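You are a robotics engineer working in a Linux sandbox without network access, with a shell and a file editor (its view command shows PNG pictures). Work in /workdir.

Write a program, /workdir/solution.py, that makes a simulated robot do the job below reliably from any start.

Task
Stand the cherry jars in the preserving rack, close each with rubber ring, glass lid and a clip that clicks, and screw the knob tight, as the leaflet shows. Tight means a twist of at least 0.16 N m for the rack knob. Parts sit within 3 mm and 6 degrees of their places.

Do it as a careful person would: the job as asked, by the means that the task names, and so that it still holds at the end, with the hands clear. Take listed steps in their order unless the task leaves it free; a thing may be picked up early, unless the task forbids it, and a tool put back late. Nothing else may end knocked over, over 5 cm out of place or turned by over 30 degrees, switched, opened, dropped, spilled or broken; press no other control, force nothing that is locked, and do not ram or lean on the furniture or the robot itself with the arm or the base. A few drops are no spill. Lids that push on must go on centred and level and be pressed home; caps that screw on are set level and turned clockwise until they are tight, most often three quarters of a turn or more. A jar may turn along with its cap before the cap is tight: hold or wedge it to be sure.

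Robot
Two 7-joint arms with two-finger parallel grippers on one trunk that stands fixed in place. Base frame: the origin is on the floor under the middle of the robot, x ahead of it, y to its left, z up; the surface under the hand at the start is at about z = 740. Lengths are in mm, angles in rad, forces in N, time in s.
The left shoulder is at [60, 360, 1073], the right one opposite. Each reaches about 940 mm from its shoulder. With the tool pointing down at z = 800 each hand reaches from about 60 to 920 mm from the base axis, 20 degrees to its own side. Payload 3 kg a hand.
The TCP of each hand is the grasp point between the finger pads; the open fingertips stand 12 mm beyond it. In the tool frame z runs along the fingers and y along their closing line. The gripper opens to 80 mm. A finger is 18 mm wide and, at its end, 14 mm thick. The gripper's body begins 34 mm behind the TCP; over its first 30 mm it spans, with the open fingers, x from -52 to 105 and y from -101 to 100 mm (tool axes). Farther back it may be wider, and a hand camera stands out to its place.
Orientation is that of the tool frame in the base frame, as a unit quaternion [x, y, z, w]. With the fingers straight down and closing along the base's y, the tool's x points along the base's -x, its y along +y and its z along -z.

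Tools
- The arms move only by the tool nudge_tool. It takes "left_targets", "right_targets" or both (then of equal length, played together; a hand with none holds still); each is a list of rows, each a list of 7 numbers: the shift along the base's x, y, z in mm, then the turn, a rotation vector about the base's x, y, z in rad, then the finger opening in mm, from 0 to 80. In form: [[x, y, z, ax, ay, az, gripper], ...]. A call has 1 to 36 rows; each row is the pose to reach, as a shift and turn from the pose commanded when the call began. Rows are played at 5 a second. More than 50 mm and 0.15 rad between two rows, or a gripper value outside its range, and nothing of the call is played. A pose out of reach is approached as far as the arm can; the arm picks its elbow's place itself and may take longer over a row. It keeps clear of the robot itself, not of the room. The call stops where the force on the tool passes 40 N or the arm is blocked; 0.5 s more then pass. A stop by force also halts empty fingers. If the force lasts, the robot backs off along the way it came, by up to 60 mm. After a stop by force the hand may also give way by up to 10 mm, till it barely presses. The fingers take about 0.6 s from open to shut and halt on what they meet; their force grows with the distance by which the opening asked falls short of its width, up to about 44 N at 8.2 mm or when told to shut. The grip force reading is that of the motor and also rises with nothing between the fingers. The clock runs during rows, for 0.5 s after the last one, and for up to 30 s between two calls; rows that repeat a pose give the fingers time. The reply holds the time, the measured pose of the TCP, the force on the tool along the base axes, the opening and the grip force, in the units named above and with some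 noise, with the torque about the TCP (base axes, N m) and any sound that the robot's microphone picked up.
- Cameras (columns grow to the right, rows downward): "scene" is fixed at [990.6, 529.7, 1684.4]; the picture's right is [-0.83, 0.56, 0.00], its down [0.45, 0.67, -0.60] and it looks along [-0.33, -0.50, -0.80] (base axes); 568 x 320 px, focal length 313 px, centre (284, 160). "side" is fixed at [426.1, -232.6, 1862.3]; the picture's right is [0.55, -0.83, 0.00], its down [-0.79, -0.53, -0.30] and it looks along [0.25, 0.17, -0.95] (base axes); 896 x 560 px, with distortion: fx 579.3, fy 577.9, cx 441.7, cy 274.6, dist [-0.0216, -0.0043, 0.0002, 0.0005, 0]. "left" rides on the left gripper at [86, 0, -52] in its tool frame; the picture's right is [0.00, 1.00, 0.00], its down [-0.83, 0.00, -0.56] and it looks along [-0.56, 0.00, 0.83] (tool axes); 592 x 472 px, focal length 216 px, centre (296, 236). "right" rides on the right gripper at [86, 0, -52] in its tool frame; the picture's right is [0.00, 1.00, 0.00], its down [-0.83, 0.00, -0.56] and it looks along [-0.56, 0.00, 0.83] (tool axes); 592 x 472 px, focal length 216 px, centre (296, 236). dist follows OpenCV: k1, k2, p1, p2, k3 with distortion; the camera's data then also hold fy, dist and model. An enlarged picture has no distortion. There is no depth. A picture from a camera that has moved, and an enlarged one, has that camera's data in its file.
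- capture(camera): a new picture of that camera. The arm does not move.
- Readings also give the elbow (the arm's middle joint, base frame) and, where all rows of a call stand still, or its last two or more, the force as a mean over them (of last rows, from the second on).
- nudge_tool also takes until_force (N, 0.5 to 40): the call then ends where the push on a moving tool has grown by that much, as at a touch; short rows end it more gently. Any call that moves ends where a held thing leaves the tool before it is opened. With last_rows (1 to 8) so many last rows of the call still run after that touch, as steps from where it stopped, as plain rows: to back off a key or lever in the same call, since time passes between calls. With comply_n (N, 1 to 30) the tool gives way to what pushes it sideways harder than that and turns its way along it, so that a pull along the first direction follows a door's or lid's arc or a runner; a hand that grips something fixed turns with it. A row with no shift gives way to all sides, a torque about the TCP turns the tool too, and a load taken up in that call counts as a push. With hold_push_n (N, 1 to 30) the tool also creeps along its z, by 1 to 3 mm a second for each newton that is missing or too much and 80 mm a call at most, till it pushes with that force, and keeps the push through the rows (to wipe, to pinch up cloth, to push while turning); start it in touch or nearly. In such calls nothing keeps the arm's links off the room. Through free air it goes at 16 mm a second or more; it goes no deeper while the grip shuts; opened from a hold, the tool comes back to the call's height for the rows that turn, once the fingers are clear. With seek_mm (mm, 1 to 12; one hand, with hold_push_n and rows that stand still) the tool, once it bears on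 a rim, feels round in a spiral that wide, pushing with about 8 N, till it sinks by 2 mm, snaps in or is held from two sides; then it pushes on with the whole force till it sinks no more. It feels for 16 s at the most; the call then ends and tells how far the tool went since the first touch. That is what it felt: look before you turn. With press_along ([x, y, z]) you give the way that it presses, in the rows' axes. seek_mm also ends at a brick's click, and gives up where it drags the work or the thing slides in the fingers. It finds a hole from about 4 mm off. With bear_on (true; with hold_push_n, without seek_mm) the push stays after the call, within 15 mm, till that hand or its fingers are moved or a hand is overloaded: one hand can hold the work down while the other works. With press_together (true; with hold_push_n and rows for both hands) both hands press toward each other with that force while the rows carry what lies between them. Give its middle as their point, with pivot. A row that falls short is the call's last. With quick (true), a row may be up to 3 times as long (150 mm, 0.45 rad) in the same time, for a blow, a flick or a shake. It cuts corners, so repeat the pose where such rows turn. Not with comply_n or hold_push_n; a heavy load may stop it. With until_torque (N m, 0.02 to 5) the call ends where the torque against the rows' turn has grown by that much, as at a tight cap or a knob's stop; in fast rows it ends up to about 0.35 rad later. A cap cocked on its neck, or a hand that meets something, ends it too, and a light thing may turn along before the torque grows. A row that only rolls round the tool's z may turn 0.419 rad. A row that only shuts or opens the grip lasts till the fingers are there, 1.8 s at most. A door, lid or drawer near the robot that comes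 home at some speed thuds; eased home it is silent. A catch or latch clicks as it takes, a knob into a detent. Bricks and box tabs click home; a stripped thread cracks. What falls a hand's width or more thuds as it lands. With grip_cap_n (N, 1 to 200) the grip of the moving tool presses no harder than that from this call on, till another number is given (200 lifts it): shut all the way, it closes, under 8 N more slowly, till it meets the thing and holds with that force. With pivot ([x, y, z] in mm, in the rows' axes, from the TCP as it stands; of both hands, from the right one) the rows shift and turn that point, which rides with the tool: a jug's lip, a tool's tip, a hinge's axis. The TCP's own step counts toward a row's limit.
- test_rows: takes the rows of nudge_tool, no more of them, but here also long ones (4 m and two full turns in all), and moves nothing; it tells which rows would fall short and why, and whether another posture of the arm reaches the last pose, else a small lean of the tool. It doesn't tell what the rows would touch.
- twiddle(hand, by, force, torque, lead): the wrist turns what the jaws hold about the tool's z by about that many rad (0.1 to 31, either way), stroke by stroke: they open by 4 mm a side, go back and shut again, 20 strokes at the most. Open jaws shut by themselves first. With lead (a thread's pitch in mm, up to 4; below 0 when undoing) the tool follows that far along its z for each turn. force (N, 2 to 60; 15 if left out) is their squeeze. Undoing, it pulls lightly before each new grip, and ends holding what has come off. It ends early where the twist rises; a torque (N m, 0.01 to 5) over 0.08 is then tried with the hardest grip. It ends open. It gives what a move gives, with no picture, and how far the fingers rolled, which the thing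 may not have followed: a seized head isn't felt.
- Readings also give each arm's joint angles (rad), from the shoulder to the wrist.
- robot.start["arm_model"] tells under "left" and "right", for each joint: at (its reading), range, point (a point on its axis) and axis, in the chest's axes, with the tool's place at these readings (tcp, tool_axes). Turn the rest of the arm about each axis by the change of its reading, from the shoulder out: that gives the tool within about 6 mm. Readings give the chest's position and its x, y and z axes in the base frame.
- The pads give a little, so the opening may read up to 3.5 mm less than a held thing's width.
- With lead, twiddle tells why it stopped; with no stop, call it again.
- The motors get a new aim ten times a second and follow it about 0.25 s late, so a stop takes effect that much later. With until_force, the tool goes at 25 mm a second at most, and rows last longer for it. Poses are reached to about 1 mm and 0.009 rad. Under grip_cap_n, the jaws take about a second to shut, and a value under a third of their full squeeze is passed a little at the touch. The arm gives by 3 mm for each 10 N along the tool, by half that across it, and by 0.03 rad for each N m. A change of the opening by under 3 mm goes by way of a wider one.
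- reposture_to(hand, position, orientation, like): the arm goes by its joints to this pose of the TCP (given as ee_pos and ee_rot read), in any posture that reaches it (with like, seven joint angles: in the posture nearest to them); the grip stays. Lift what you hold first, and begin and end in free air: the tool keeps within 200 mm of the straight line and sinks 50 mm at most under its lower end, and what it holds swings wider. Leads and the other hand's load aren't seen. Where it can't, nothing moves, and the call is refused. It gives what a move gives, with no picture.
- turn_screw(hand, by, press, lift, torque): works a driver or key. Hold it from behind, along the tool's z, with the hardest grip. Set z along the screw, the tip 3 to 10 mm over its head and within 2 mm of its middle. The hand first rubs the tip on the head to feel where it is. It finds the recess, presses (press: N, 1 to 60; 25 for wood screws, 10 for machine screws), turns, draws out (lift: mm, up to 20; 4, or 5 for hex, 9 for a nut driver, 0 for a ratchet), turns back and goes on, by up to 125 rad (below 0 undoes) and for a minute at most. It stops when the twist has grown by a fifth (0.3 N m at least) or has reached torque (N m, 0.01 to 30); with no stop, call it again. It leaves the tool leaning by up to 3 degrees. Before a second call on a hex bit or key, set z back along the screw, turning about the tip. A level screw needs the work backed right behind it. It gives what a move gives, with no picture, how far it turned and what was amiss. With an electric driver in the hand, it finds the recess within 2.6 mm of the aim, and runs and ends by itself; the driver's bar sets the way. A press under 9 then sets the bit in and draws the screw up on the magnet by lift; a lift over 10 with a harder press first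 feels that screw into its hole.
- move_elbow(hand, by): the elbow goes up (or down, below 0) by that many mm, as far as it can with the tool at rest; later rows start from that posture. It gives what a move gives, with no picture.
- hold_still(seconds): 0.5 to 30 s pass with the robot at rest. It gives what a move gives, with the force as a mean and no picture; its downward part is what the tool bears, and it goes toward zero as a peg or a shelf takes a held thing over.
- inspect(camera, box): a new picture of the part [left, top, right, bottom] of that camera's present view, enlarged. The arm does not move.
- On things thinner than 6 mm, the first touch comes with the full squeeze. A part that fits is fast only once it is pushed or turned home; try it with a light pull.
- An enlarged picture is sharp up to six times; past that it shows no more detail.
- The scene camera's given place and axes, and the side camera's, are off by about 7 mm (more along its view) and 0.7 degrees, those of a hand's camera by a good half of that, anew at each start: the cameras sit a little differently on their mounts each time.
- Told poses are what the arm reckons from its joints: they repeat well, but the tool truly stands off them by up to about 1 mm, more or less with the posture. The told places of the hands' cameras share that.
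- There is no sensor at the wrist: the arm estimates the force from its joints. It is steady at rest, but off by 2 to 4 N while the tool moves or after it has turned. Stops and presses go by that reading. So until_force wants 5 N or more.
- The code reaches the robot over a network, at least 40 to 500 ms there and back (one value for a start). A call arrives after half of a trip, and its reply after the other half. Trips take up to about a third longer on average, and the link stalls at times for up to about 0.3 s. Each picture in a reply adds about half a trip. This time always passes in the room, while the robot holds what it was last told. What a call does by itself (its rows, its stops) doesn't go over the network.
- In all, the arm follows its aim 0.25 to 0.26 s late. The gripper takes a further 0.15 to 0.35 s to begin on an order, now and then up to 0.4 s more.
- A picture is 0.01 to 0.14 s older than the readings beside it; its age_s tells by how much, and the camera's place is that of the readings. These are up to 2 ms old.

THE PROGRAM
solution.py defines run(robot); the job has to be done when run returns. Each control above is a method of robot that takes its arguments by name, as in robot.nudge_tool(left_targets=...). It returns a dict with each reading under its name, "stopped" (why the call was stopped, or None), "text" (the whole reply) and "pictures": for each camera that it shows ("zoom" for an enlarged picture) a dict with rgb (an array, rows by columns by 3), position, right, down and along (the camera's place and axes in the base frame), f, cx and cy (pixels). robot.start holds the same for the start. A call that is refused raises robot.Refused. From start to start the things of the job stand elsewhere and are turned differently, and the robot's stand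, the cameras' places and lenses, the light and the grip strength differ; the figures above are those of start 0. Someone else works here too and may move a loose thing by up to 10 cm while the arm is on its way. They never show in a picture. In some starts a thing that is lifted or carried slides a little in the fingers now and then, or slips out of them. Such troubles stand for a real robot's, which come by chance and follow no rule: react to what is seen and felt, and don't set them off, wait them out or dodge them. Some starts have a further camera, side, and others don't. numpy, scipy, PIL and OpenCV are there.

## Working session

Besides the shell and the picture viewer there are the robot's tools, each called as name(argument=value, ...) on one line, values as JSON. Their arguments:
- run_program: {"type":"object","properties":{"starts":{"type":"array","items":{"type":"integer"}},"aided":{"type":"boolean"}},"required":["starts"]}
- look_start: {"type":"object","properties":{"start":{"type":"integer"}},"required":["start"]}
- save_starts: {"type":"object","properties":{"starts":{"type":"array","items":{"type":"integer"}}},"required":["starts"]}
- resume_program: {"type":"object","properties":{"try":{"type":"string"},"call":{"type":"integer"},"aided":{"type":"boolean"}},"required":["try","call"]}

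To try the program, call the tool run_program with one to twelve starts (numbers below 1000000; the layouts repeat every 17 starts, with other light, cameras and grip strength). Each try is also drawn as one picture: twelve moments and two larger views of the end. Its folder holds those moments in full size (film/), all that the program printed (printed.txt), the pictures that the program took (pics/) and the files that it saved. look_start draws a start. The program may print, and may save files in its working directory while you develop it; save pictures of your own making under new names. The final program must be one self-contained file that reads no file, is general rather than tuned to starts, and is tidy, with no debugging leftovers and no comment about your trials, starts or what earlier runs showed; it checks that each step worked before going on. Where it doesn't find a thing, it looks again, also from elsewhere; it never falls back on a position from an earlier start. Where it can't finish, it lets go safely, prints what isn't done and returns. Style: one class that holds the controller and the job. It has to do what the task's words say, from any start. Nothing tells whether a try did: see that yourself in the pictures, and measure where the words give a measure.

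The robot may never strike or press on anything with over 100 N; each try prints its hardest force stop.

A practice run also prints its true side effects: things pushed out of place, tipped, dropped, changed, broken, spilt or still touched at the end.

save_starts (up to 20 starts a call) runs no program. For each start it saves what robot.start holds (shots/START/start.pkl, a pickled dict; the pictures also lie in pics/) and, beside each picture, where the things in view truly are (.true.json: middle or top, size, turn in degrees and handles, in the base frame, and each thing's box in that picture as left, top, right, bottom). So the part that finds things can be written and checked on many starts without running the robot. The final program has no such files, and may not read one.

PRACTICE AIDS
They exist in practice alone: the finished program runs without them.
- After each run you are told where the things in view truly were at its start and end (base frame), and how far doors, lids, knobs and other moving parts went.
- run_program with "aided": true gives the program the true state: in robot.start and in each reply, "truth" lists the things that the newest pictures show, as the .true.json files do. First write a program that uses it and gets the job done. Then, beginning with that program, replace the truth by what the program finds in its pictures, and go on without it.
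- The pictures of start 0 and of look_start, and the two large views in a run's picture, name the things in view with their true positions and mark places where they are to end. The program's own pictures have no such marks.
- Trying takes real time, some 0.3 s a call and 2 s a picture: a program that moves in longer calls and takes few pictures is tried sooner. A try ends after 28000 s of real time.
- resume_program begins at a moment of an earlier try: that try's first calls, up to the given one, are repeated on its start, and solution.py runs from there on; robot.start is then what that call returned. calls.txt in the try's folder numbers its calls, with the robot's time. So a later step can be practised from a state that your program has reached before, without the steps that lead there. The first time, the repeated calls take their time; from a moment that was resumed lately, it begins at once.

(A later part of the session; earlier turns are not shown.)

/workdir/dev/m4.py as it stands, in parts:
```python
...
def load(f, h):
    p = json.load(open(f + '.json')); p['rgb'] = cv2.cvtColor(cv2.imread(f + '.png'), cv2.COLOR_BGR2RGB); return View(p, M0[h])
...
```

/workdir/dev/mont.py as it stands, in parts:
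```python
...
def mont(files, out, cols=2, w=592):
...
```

```bash
cd /workdir; cat dev/cal.py | head -80; cat dev/geo.py; cat dev/pk.py dev/mont.py
```

```text
import numpy as np, cv2, pickle, sys, itertools, time
from scipy.spatial.transform import Rotation as Rot
from scipy.optimize import least_squares
np.set_printoptions(suppress=True, precision=2, linewidth=200)
class View:
    def __init__(s, p, mount=np.zeros(6)):
        s.rgb = p['rgb']; s.f = p['f']; s.c = np.array([p['cx'], p['cy']])
        s.R0 = Rot.from_matrix(np.array([p['right'], p['down'], p['along']]).T).as_matrix(); s.p0 = np.array(p['position'], float)
        s.set(mount); s.d = p
    def set(s, m):
        s.R = s.R0 @ Rot.from_rotvec(np.array(m[3:6]) * 1e-3).as_matrix(); s.p = s.p0 + s.R0 @ m[:3]
        s.fs = 1 + m[6] * 1e-3 if len(m) > 6 else 1
    def proj(s, P):
        q = (np.asarray(P) - s.p) @ s.R
        return s.c - 0.5 + s.f * s.fs * q[..., :2] / np.maximum(q[..., 2:], 1e-3)
    def ray(s, uv):
        uv = (np.asarray(uv, float) + 0.5 - s.c) / (s.f * s.fs)
        return np.concatenate([uv, np.ones(uv.shape[:-1] + (1,))], -1) @ s.R.T
    def plane(s, uv, z):
        r = s.ray(uv); return s.p + r * ((z - s.p[2]) / r[..., 2:])
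    def ortho(s, cen, half, res, z=740, img=None):
        g = np.arange(-half, half, res)
        P = np.stack([*np.meshgrid(cen[0] + g, cen[1] + g, indexing='ij'), np.full((len(g),) * 2, z)], -1)
        uv = s.proj(P).astype(np.float32)
        im = cv2.remap(s.rgb if img is None else img, uv[..., 0], uv[..., 1], cv2.INTER_CUBIC)
        ok = (uv[..., 0] > 2) & (uv[..., 1] > 2) & (uv[..., 0] < s.rgb.shape[1] - 3) & (uv[..., 1] < s.rgb.shape[0] - 3)
        return im, ok, uv
def matches(views, cen, half=150, res=0.6):
    O = []
    for v in views:
        g = np.log(v.rgb.astype(np.float32).sum(2) + 30)
        im, ok, uv = v.ortho(cen, half, res, img=g)
        im = cv2.GaussianBlur(im, (0, 0), 1.2) - cv2.GaussianBlur(im, (0, 0), 5)
        O.append((np.clip(im, -.06, .06), ok, uv))
    out = []; w = 24; m = 26; n = O[0][0].shape[0]
    for a, b in itertools.combinations(range(len(views)), 2):
        A, oa, ua = O[a]; B, ob, ub = O[b]
        for i in range(w + m, n - w - m, 32):
            for j in range(w + m, n - w - m, 32):
                if not oa[i - w:i + w + 1, j - w:j + w + 1].all() or not ob[i - w - m:i + w + m + 1, j - w - m:j + w + m + 1].all(): continue
                c = cv2.matchTemplate(B[i - w - m:i + w + m + 1, j - w - m:j + w + m + 1], A[i - w:i + w + 1, j - w:j + w + 1], cv2.TM_CCOEFF_NORMED)
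                k, l = np.unravel_index(c.argmax(), c.shape)
                if c[k, l] < 0.75 or min(k, l) < 1 or max(k, l) > 2 * m - 1: continue
                q = c[k - 1:k + 2, l - 1:l + 2].astype(float)
                g = np.array([q[2, 1] - q[0, 1], q[1, 2] - q[1, 0]]) / 2
                hxy = (q[2, 2] + q[0, 0] - q[0, 2] - q[2, 0]) / 4
                H = -np.array([[q[2, 1] + q[0, 1] - 2 * q[1, 1], hxy], [hxy, q[1, 2] + q[1, 0] - 2 * q[1, 1]]])
                e, V = np.linalg.eigh(H)
                if e[0] < 0.002: continue
                d = np.linalg.solve(H, g) + [k - m, l - m]
                Pa = np.array([cen[0] - half + i * res, cen[1] - half + j * res, 740]); Pb = Pa + [*(d * res), 0]
                out.append((a, b, *views[a].proj(Pa), *views[b].proj(Pb), *((V * np.sqrt(np.minimum(e / 0.05, 1))).T).ravel()))
    return np.array(out)
def solve(views, M, nf=6, x0=None):
    def res(x):
        Pa = np.zeros((len(M), 3)); Pb = Pa.copy()
        for k, v in enumerate(views):
            v.set(x[1:])
            Pa[M[:, 0] == k] = v.plane(M[M[:, 0] == k, 2:4], 740 + x[0]); Pb[M[:, 1] == k] = v.plane(M[M[:, 1] == k, 4:6], 740 + x[0])
        return np.einsum('nij,nj->ni', M[:, 6:].reshape(-1, 2, 2), (Pa - Pb)[:, :2]).ravel()
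    x = np.zeros(nf + 1) if x0 is None else x0
    for fs in (3, 1, 0.3):
        r = least_squares(lambda x: np.r_[res(x), x * 0.01], x, loss='cauchy', f_scale=fs); x = r.x
    e = res(x); C = np.linalg.inv(r.jac.T @ r.jac) * 0.2 ** 2
    return x, np.median(abs(e)), np.sqrt(np.diag(C))
if __name__ == '__main__':
    pics = pickle.load(open(sys.argv[1], 'rb'))
    for h, cen in (('right', [680, -380]), ('left', [600, 330])):
        allv = [View(p) for p in pics if p['tag'] == 'cal' and p['hand'] == h and p['f'] > 220]
        for sel in (range(8), (0, 2, 4, 6), (1, 3, 5, 7), (0, 2, 6), (2, 4, 6)):
            vs = [allv[i] for i in sel]
            for v in vs: v.set(np.zeros(6))
            t = time.time(); M = matches(vs, cen); x, e, sd = solve(vs, M)
            print(h, list(sel), len(M), x, round(e, 3), sd, round(time.time() - t, 1))
            if len(vs) == 8: print('   with f', *solve(vs, M, 7))
import numpy as np, cv2, pickle, sys, json
from scipy.spatial.transform import Rotation as Rot
from scipy.optimize import least_squares
from scipy.ndimage import gaussian_filter1d
sys.path.insert(0,'/workdir/dev')
from cal import View
from mont import mont
np.set_printoptions(suppress=True, precision=2, linewidth=200)
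MOUNT_P = np.array([86.8, 0, -51.8]); MOUNT_R = np.array([[0, 1, 0], [-0.8264, 0, -0.5631], [-0.5631, 0, 0.8264]]).T
def seg(a, b, n=20):
    t = np.linspace(0, 1, n)[:, None]; a = np.array(a, float); b = np.array(b, float)
    return a + t * (b - a), np.tile((b - a) / np.linalg.norm(b - a), (n, 1))
def circ(c, r, a0=0, a1=2 * np.pi, n=80):
    t = np.linspace(a0, a1, n, endpoint=False)
    return np.array(c) + r * np.stack([np.cos(t), np.sin(t), 0 * t], 1), np.stack([-np.sin(t), np.cos(t), 0 * t], 1)
def cat(parts): return np.concatenate([p[0] for p in parts]), np.concatenate([p[1] for p in parts])
def edges(v, P, T, rng, sig=1.0):
    uv = v.proj(P); t = v.proj(P + 0.1 * T) - uv; t /= np.linalg.norm(t, axis=1)[:, None]; n = np.stack([-t[:, 1], t[:, 0]], 1)
    s = np.arange(-rng - 3, rng + 3.01, 0.25)
    im = v.rgb.astype(np.float32)
    prof = 0
    for k in (-2, -1, 0, 1, 2):
        q = (uv[:, None] + s[None, :, None] * n[:, None] + k * t[:, None]).astype(np.float32)
        prof = prof + cv2.remap(im, q[..., 0], q[..., 1], cv2.INTER_CUBIC, borderMode=cv2.BORDER_REPLICATE) / 5
    g = np.linalg.norm(gaussian_filter1d(prof, sig * 4, axis=1, order=1), axis=2) * 4
    g = g[:, 12:-12]; s = s[12:-12]
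    k = (g * np.exp(-0.5 * (s / rng) ** 2)).argmax(1)
    ok = (uv > 3).all(1) & (uv < np.array(v.rgb.shape[1::-1]) - 3).all(1) & (k > 0) & (k < len(s) - 1) & (g[np.arange(len(k)), k] > 1)
    return uv + s[k, None] * n, n, ok
def fit(fn, x0, rngs=(10, 5, 3, 2), pri=0.01):
    """fn(x) -> [(view, P, T)]"""
    x = np.array(x0, float)
    for rng in rngs:
        E = [edges(v, P, T, rng) for v, P, T in fn(x)]
        def res(y): return np.concatenate([((v.proj(P) - e) * n).sum(1)[ok] for (v, P, T), (e, n, ok) in zip(fn(y), E)] + [(y - x0) * pri])
        r = least_squares(res, x, loss='cauchy', f_scale=max(0.4, rng / 5), x_scale=1, diff_step=None); x = r.x
    e = res(x); return x, np.median(abs(e))
def draw(v, P, k=1, im=None):
    im = cv2.resize(cv2.cvtColor(v.rgb, cv2.COLOR_RGB2BGR), None, fx=k, fy=k, interpolation=cv2.INTER_CUBIC) if im is None else im
    for u in (v.proj(P) + .5) * k - .5:
        if abs(u).max() < 5000: cv2.circle(im, (int(round(u[0])), int(round(u[1]))), 1, (0, 255, 0), -1)
    return im
def toolview(p, m):
    v = View(p); v.R = MOUNT_R @ Rot.from_rotvec(np.array(m[3:6]) * 1e-3).as_matrix(); v.p = MOUNT_P + MOUNT_R @ np.array(m[:3]); return v
M0 = {'left': np.array([1.32, .92, -2.52, -2.15, -2.2, 2.17]), 'right': np.array([-.86, 3.34, -4.67, 1.04, 2.62, -.23])}
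def arc(v, c, r, part='all', half=1.4, n=60):
    a = np.arctan2(v.p[1] - c[1], v.p[0] - c[0])
    if part == 'all': return circ(c, r, n=n + 30)
    if part == 'far': a += np.pi
    return circ(c, r, a - half, a + half, n // 2)
def sides(v, c, r, z0, z1, n=15):
    d = v.p[:2] - c[:2]; a = np.arctan2(d[1], d[0]); b = np.arccos(r / np.linalg.norm(d))
    return [seg([c[0] + r * np.cos(a + s * b), c[1] + r * np.sin(a + s * b), z0], [c[0] + r * np.cos(a + s * b), c[1] + r * np.sin(a + s * b), z1], n) for s in (-1, 1)]
import sys, pickle, cv2
sys.path.insert(0,'/workdir/dev')
from mont import mont
pics=pickle.load(open(sys.argv[1],'rb'))
if len(sys.argv)==2:
    print(' '.join(f"{i}:{p['tag']}" for i,p in enumerate(pics)))
else:
    ims=[]
    for i in sys.argv[5:]:
        p=pics[int(i)]; im=cv2.cvtColor(p['rgb'],cv2.COLOR_RGB2BGR); cv2.putText(im,f"{i} {p['tag']}",(3,16),0,0.6,(0,255,255),1); ims.append(im)
    mont(ims,sys.argv[2],int(sys.argv[3]),int(sys.argv[4]))
import sys, cv2, numpy as np
def mont(files, out, cols=2, w=592):
    ims=[]
    for f in files:
        im=cv2.imread(f) if isinstance(f,str) else f
        im=cv2.resize(im,(w,int(round(im.shape[0]*w/im.shape[1]))),interpolation=cv2.INTER_AREA if w<im.shape[1] else cv2.INTER_CUBIC)
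        if isinstance(f,str): cv2.putText(im,f.split('/')[-1][:-4],(3,14),0,0.5,(0,255,255),1)
        ims.append(im)
    h=max(i.shape[0] for i in ims)
    rows=(len(ims)+cols-1)//cols
    M=np.zeros((rows*h,cols*w,3),np.uint8)
    for k,im in enumerate(ims): M[k//cols*h:k//cols*h+im.shape[0],k%cols*w:k%cols*w+w]=im
    cv2.imwrite(out,M)
if __name__=='__main__':
    mont(sys.argv[4:],sys.argv[1],int(sys.argv[2]),int(sys.argv[3]))
```

```bash
cd /workdir; python3 dev/pk.py runs/009_start1/pics.pkl; python3 dev/pk.py runs/009_start1/pics.pkl /tmp/a.png 3 592 0 4 6 8 12 14; python3 dev/pk.py runs/009_start1/pics.pkl /tmp/b.png 3 592 1 5 7 9 13 15; cat dev/m1.py; python3 -c "
import json
for t in json.load(open('runs/009_start1/truth.json')): print(t)"
```

```text
0:wide 1:mid 2:f80 3:f12 4:wide 5:mid 6:wide 7:mid 8:wide 9:mid 10:f80 11:f12 12:wide 13:mid 14:wide 15:mid
from geo import *
pics = pickle.load(open('/workdir/runs/005_start0/pics.pkl', 'rb'))
print([p['w'] for p in pics[:6]])
rots = {'left': [-2.15, -2.2, 2.17], 'right': [1.04, 2.62, -.23]}
def fn(x):
    xf, t, zt, th, xt = x[6:11]
    out = []
    for p in pics[:6]:
        m = np.r_[x[:3] if p['hand'] == 'left' else x[3:6], rots[p['hand']]]
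        v = toolview(p, m); parts = []
        for s in (-1, 1):
            y = lambda d: s * ((p['w'] or x[11 + (p['hand'] == 'left')]) / 2 + d)
            parts += [seg([xf, y(t), 8], [xf, y(t), zt + 1]), seg([xt, y(3), 12], [xt, y(t + 3), 12]), seg([-xf, y(2.5), zt], [-xf, y(t - 1.5), zt]), seg([xf, y(t + 1), zt], [xf, y(th - 1), zt], 8), seg([xf, y(th), 7], [xf, y(th), zt + 1])]
        out.append((v, *cat(parts)))
    return out
x, e = fit(fn, np.array([1.4, 1.3, -2.3, -.45, 3.3, -5.5, 8.8, 9.5, -5.5, 14, 7, -2, -2]), (25, 15, 8, 4, 3, 2), pri=np.r_[[0.01] * 10, 100, .01, .01])
print(x, e)
mont([draw(v, P) for v, P, T in fn(x)], '/tmp/a.png', 3, 500)
{'name': 'preserving rack', 'centre': [804.0, -71.0, 813.0], 'size': [200.0, 200.0, 147.0], 'yaw': -67.0, 'tilt': 0, 'foot_top_z': [740.0, 887.0]}
{'name': 'small cherry jar', 'centre': [908.0, 297.0, 780.0], 'size': [56.0, 56.0, 81.0], 'yaw': 97.0, 'tilt': 0, 'foot_top_z': [740.0, 821.0]}
{'name': 'rubber jar ring', 'centre': [565.0, -188.0, 757.0], 'size': [63.0, 54.0, 3.0], 'yaw': -11.0, 'tilt': 0, 'foot_top_z': [756.0, 759.0]}
{'name': 'glass jar lid', 'centre': [897.0, -365.0, 746.0], 'size': [56.0, 56.0, 12.0], 'yaw': 165.0, 'tilt': 0, 'foot_top_z': [740.0, 752.0]}
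{'name': 'small cherry jar', 'centre': [644.0, 128.0, 780.0], 'size': [56.0, 56.0, 81.0], 'yaw': -180.0, 'tilt': 0, 'foot_top_z': [740.0, 821.0]}
{'name': 'rubber jar ring', 'centre': [563.0, -261.0, 757.0], 'size': [63.0, 54.0, 3.0], 'yaw': 9.0, 'tilt': 0, 'foot_top_z': [756.0, 759.0]}
{'name': 'glass jar lid', 'centre': [873.0, -271.0, 746.0], 'size': [56.0, 56.0, 12.0], 'yaw': 49.0, 'tilt': 0, 'foot_top_z': [740.0, 752.0]}
{'name': 'small cherry jar', 'centre': [695.0, 306.0, 780.0], 'size': [56.0, 56.0, 81.0], 'yaw': 77.0, 'tilt': 0, 'foot_top_z': [740.0, 821.0]}
{'name': 'rubber jar ring', 'centre': [562.0, -337.0, 757.0], 'size': [63.0, 54.0, 3.0], 'yaw': 4.0, 'tilt': 0, 'foot_top_z': [756.0, 759.0]}
{'name': 'glass jar lid', 'centre': [622.0, 9.0, 746.0], 'size': [56.0, 56.0, 12.0], 'yaw': -13.0, 'tilt': 0, 'foot_top_z': [740.0, 752.0]}
{'name': 'small cherry jar', 'centre': [592.0, 226.0, 780.0], 'size': [56.0, 56.0, 81.0], 'yaw': -130.0, 'tilt': 0, 'foot_top_z': [740.0, 821.0]}
{'name': 'rubber jar ring', 'centre': [560.0, -413.0, 757.0], 'size': [63.0, 54.0, 3.0], 'yaw': -16.0, 'tilt': 0, 'foot_top_z': [756.0, 759.0]}
{'name': 'glass jar lid', 'centre': [727.0, -301.0, 746.0], 'size': [56.0, 56.0, 12.0], 'yaw': -67.0, 'tilt': 0, 'foot_top_z': [740.0, 752.0]}
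{'name': 'spring clip', 'centre': [512.0, 287.0, 761.0], 'size': [66.0, 12.0, 43.0], 'yaw': 127.0, 'tilt': 0, 'foot_top_z': [740.0, 783.0]}
{'name': 'spring clip', 'centre': [853.0, 201.0, 761.0], 'size': [66.0, 12.0, 43.0], 'yaw': -74.0, 'tilt': 0, 'foot_top_z': [740.0, 783.0]}
{'name': 'spring clip', 'centre': [612.0, 395.0, 761.0], 'size': [66.0, 12.0, 43.0], 'yaw': 83.0, 'tilt': 0, 'foot_top_z': [740.0, 783.0]}
```

View /tmp/a.png

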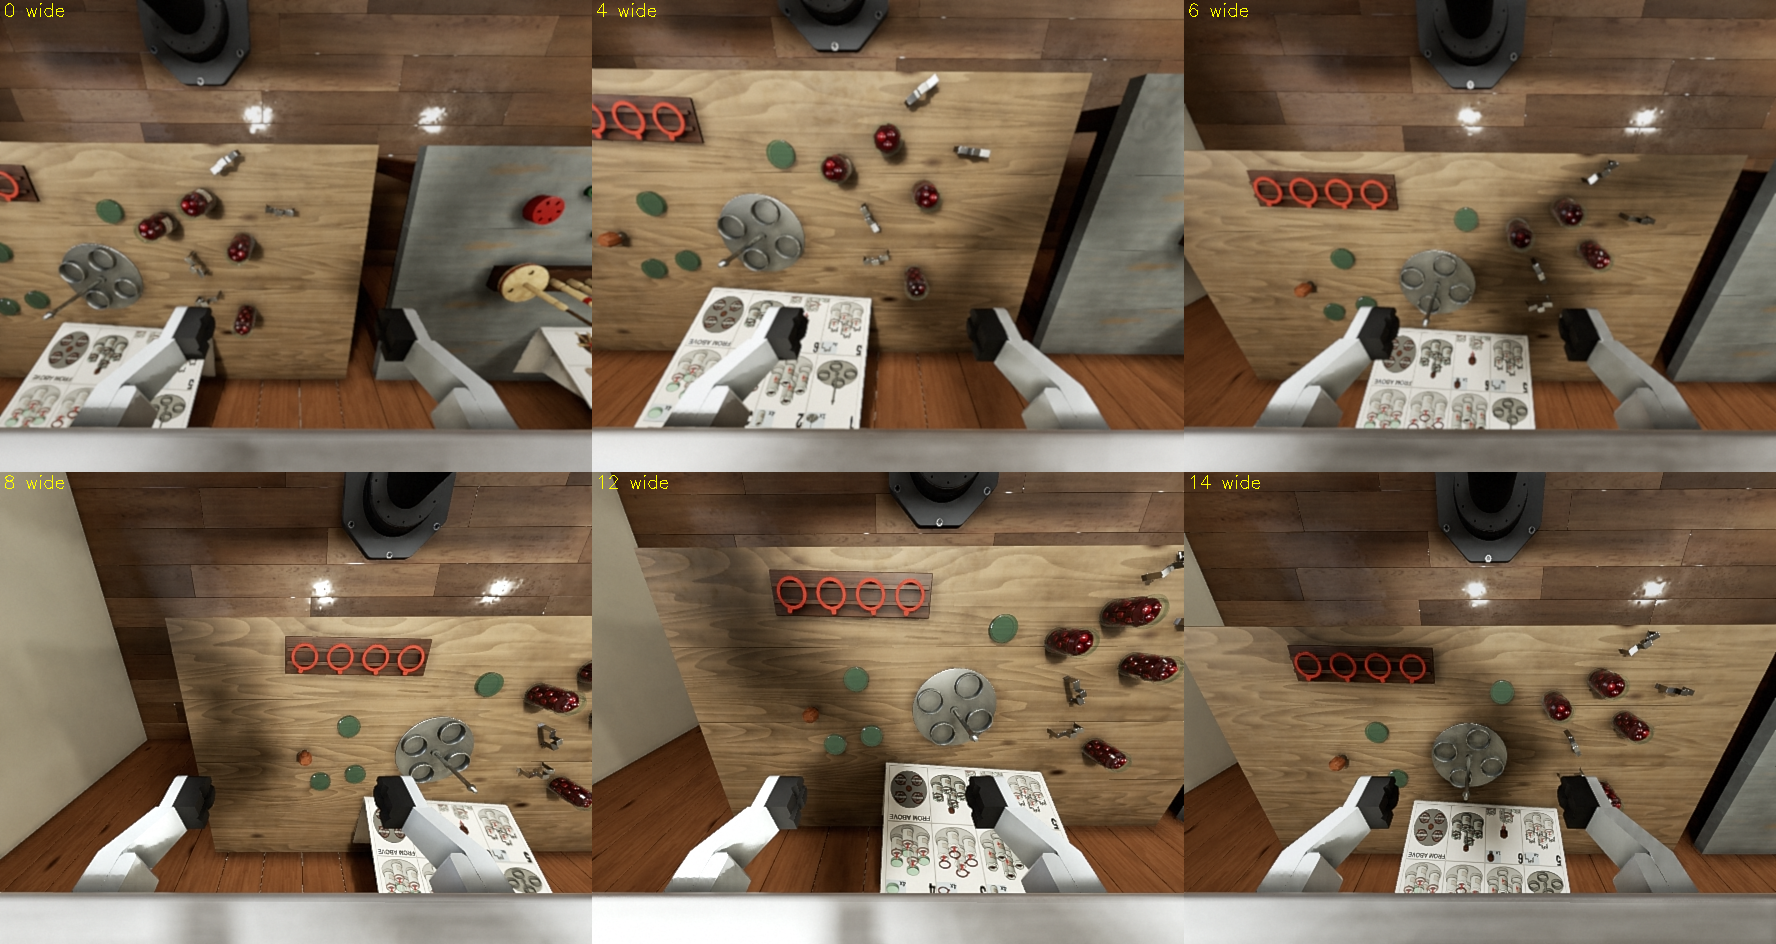

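View /tmp/b.png

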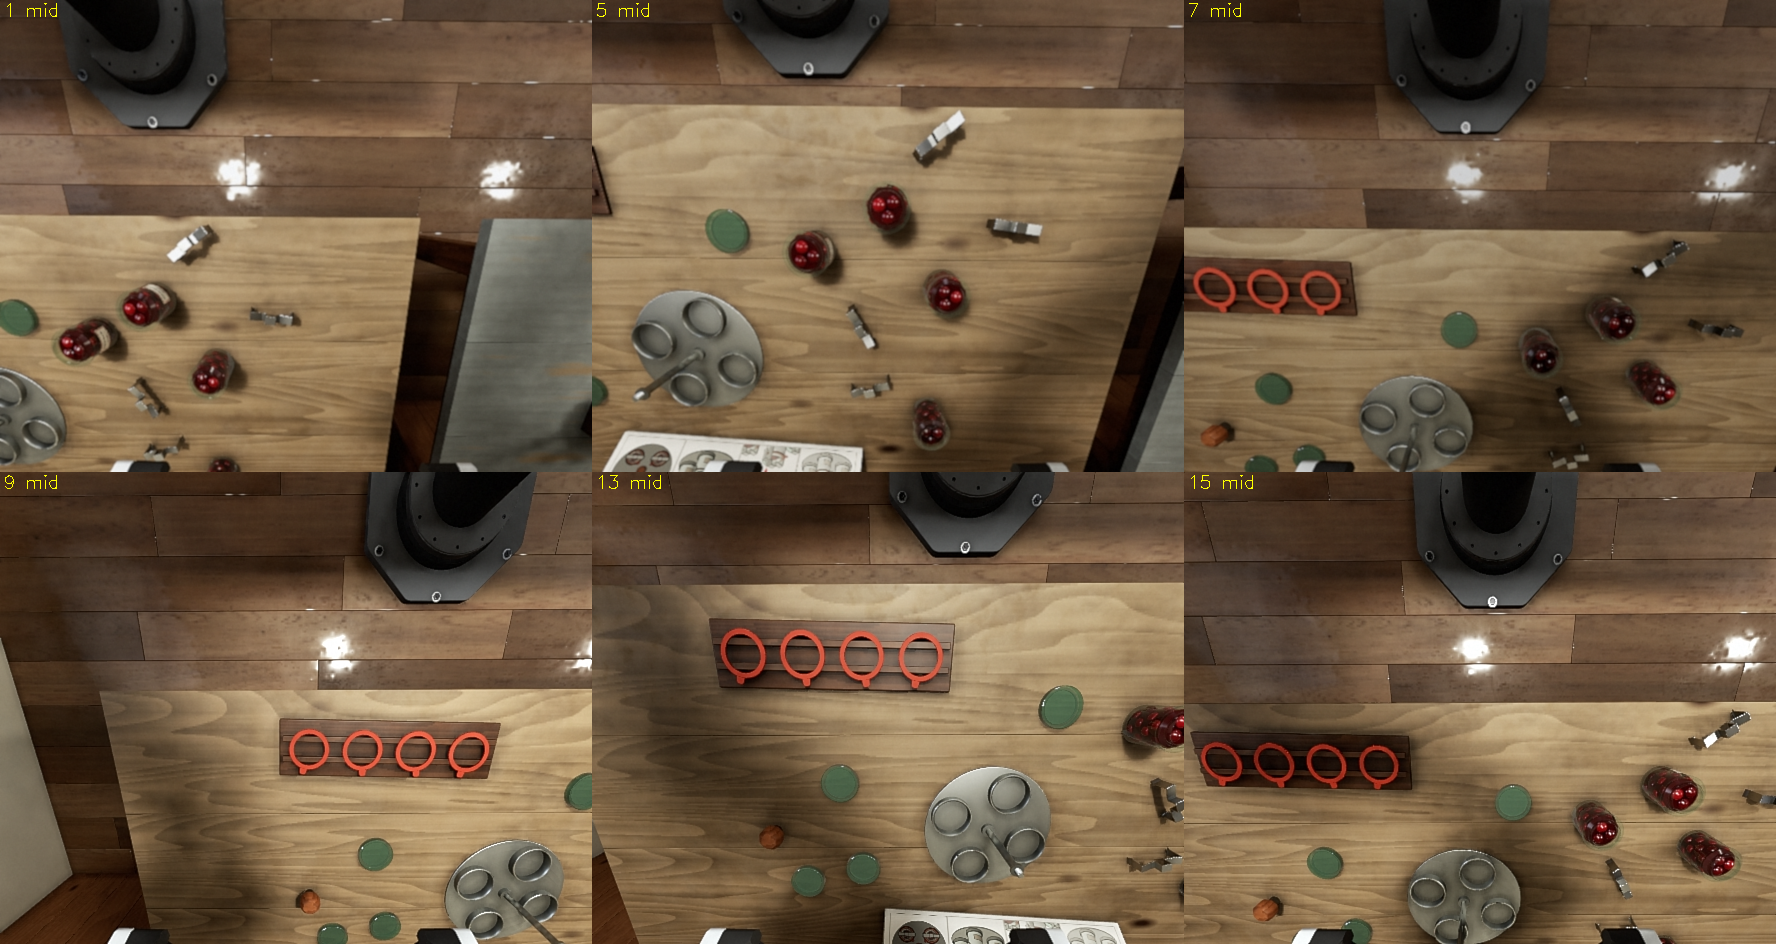

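```bash
cd /workdir; cat > /tmp/v.py <<'E'
import sys,pickle,cv2
sys.path.insert(0,'/workdir/dev')
from mont import mont
ims=[]
for s in (2,3,5,6,8,9,10,13,14,15,16,1):
    pics=pickle.load(open(f'runs/009_start{s}/pics.pkl','rb'))
    for i in (int(a) for a in sys.argv[1:]):
        im=cv2.cvtColor(pics[i]['rgb'],cv2.COLOR_RGB2BGR)[:400].copy(); cv2.putText(im,f"{s} {i}",(3,16),0,0.6,(0,255,255),1); ims.append(im)
mont(ims,'/tmp/a.png',3,592)
E
python3 /tmp/v.py 4; cp /tmp/a.png /tmp/b.png; python3 /tmp/v.py 12
```

```text
(no output)
```

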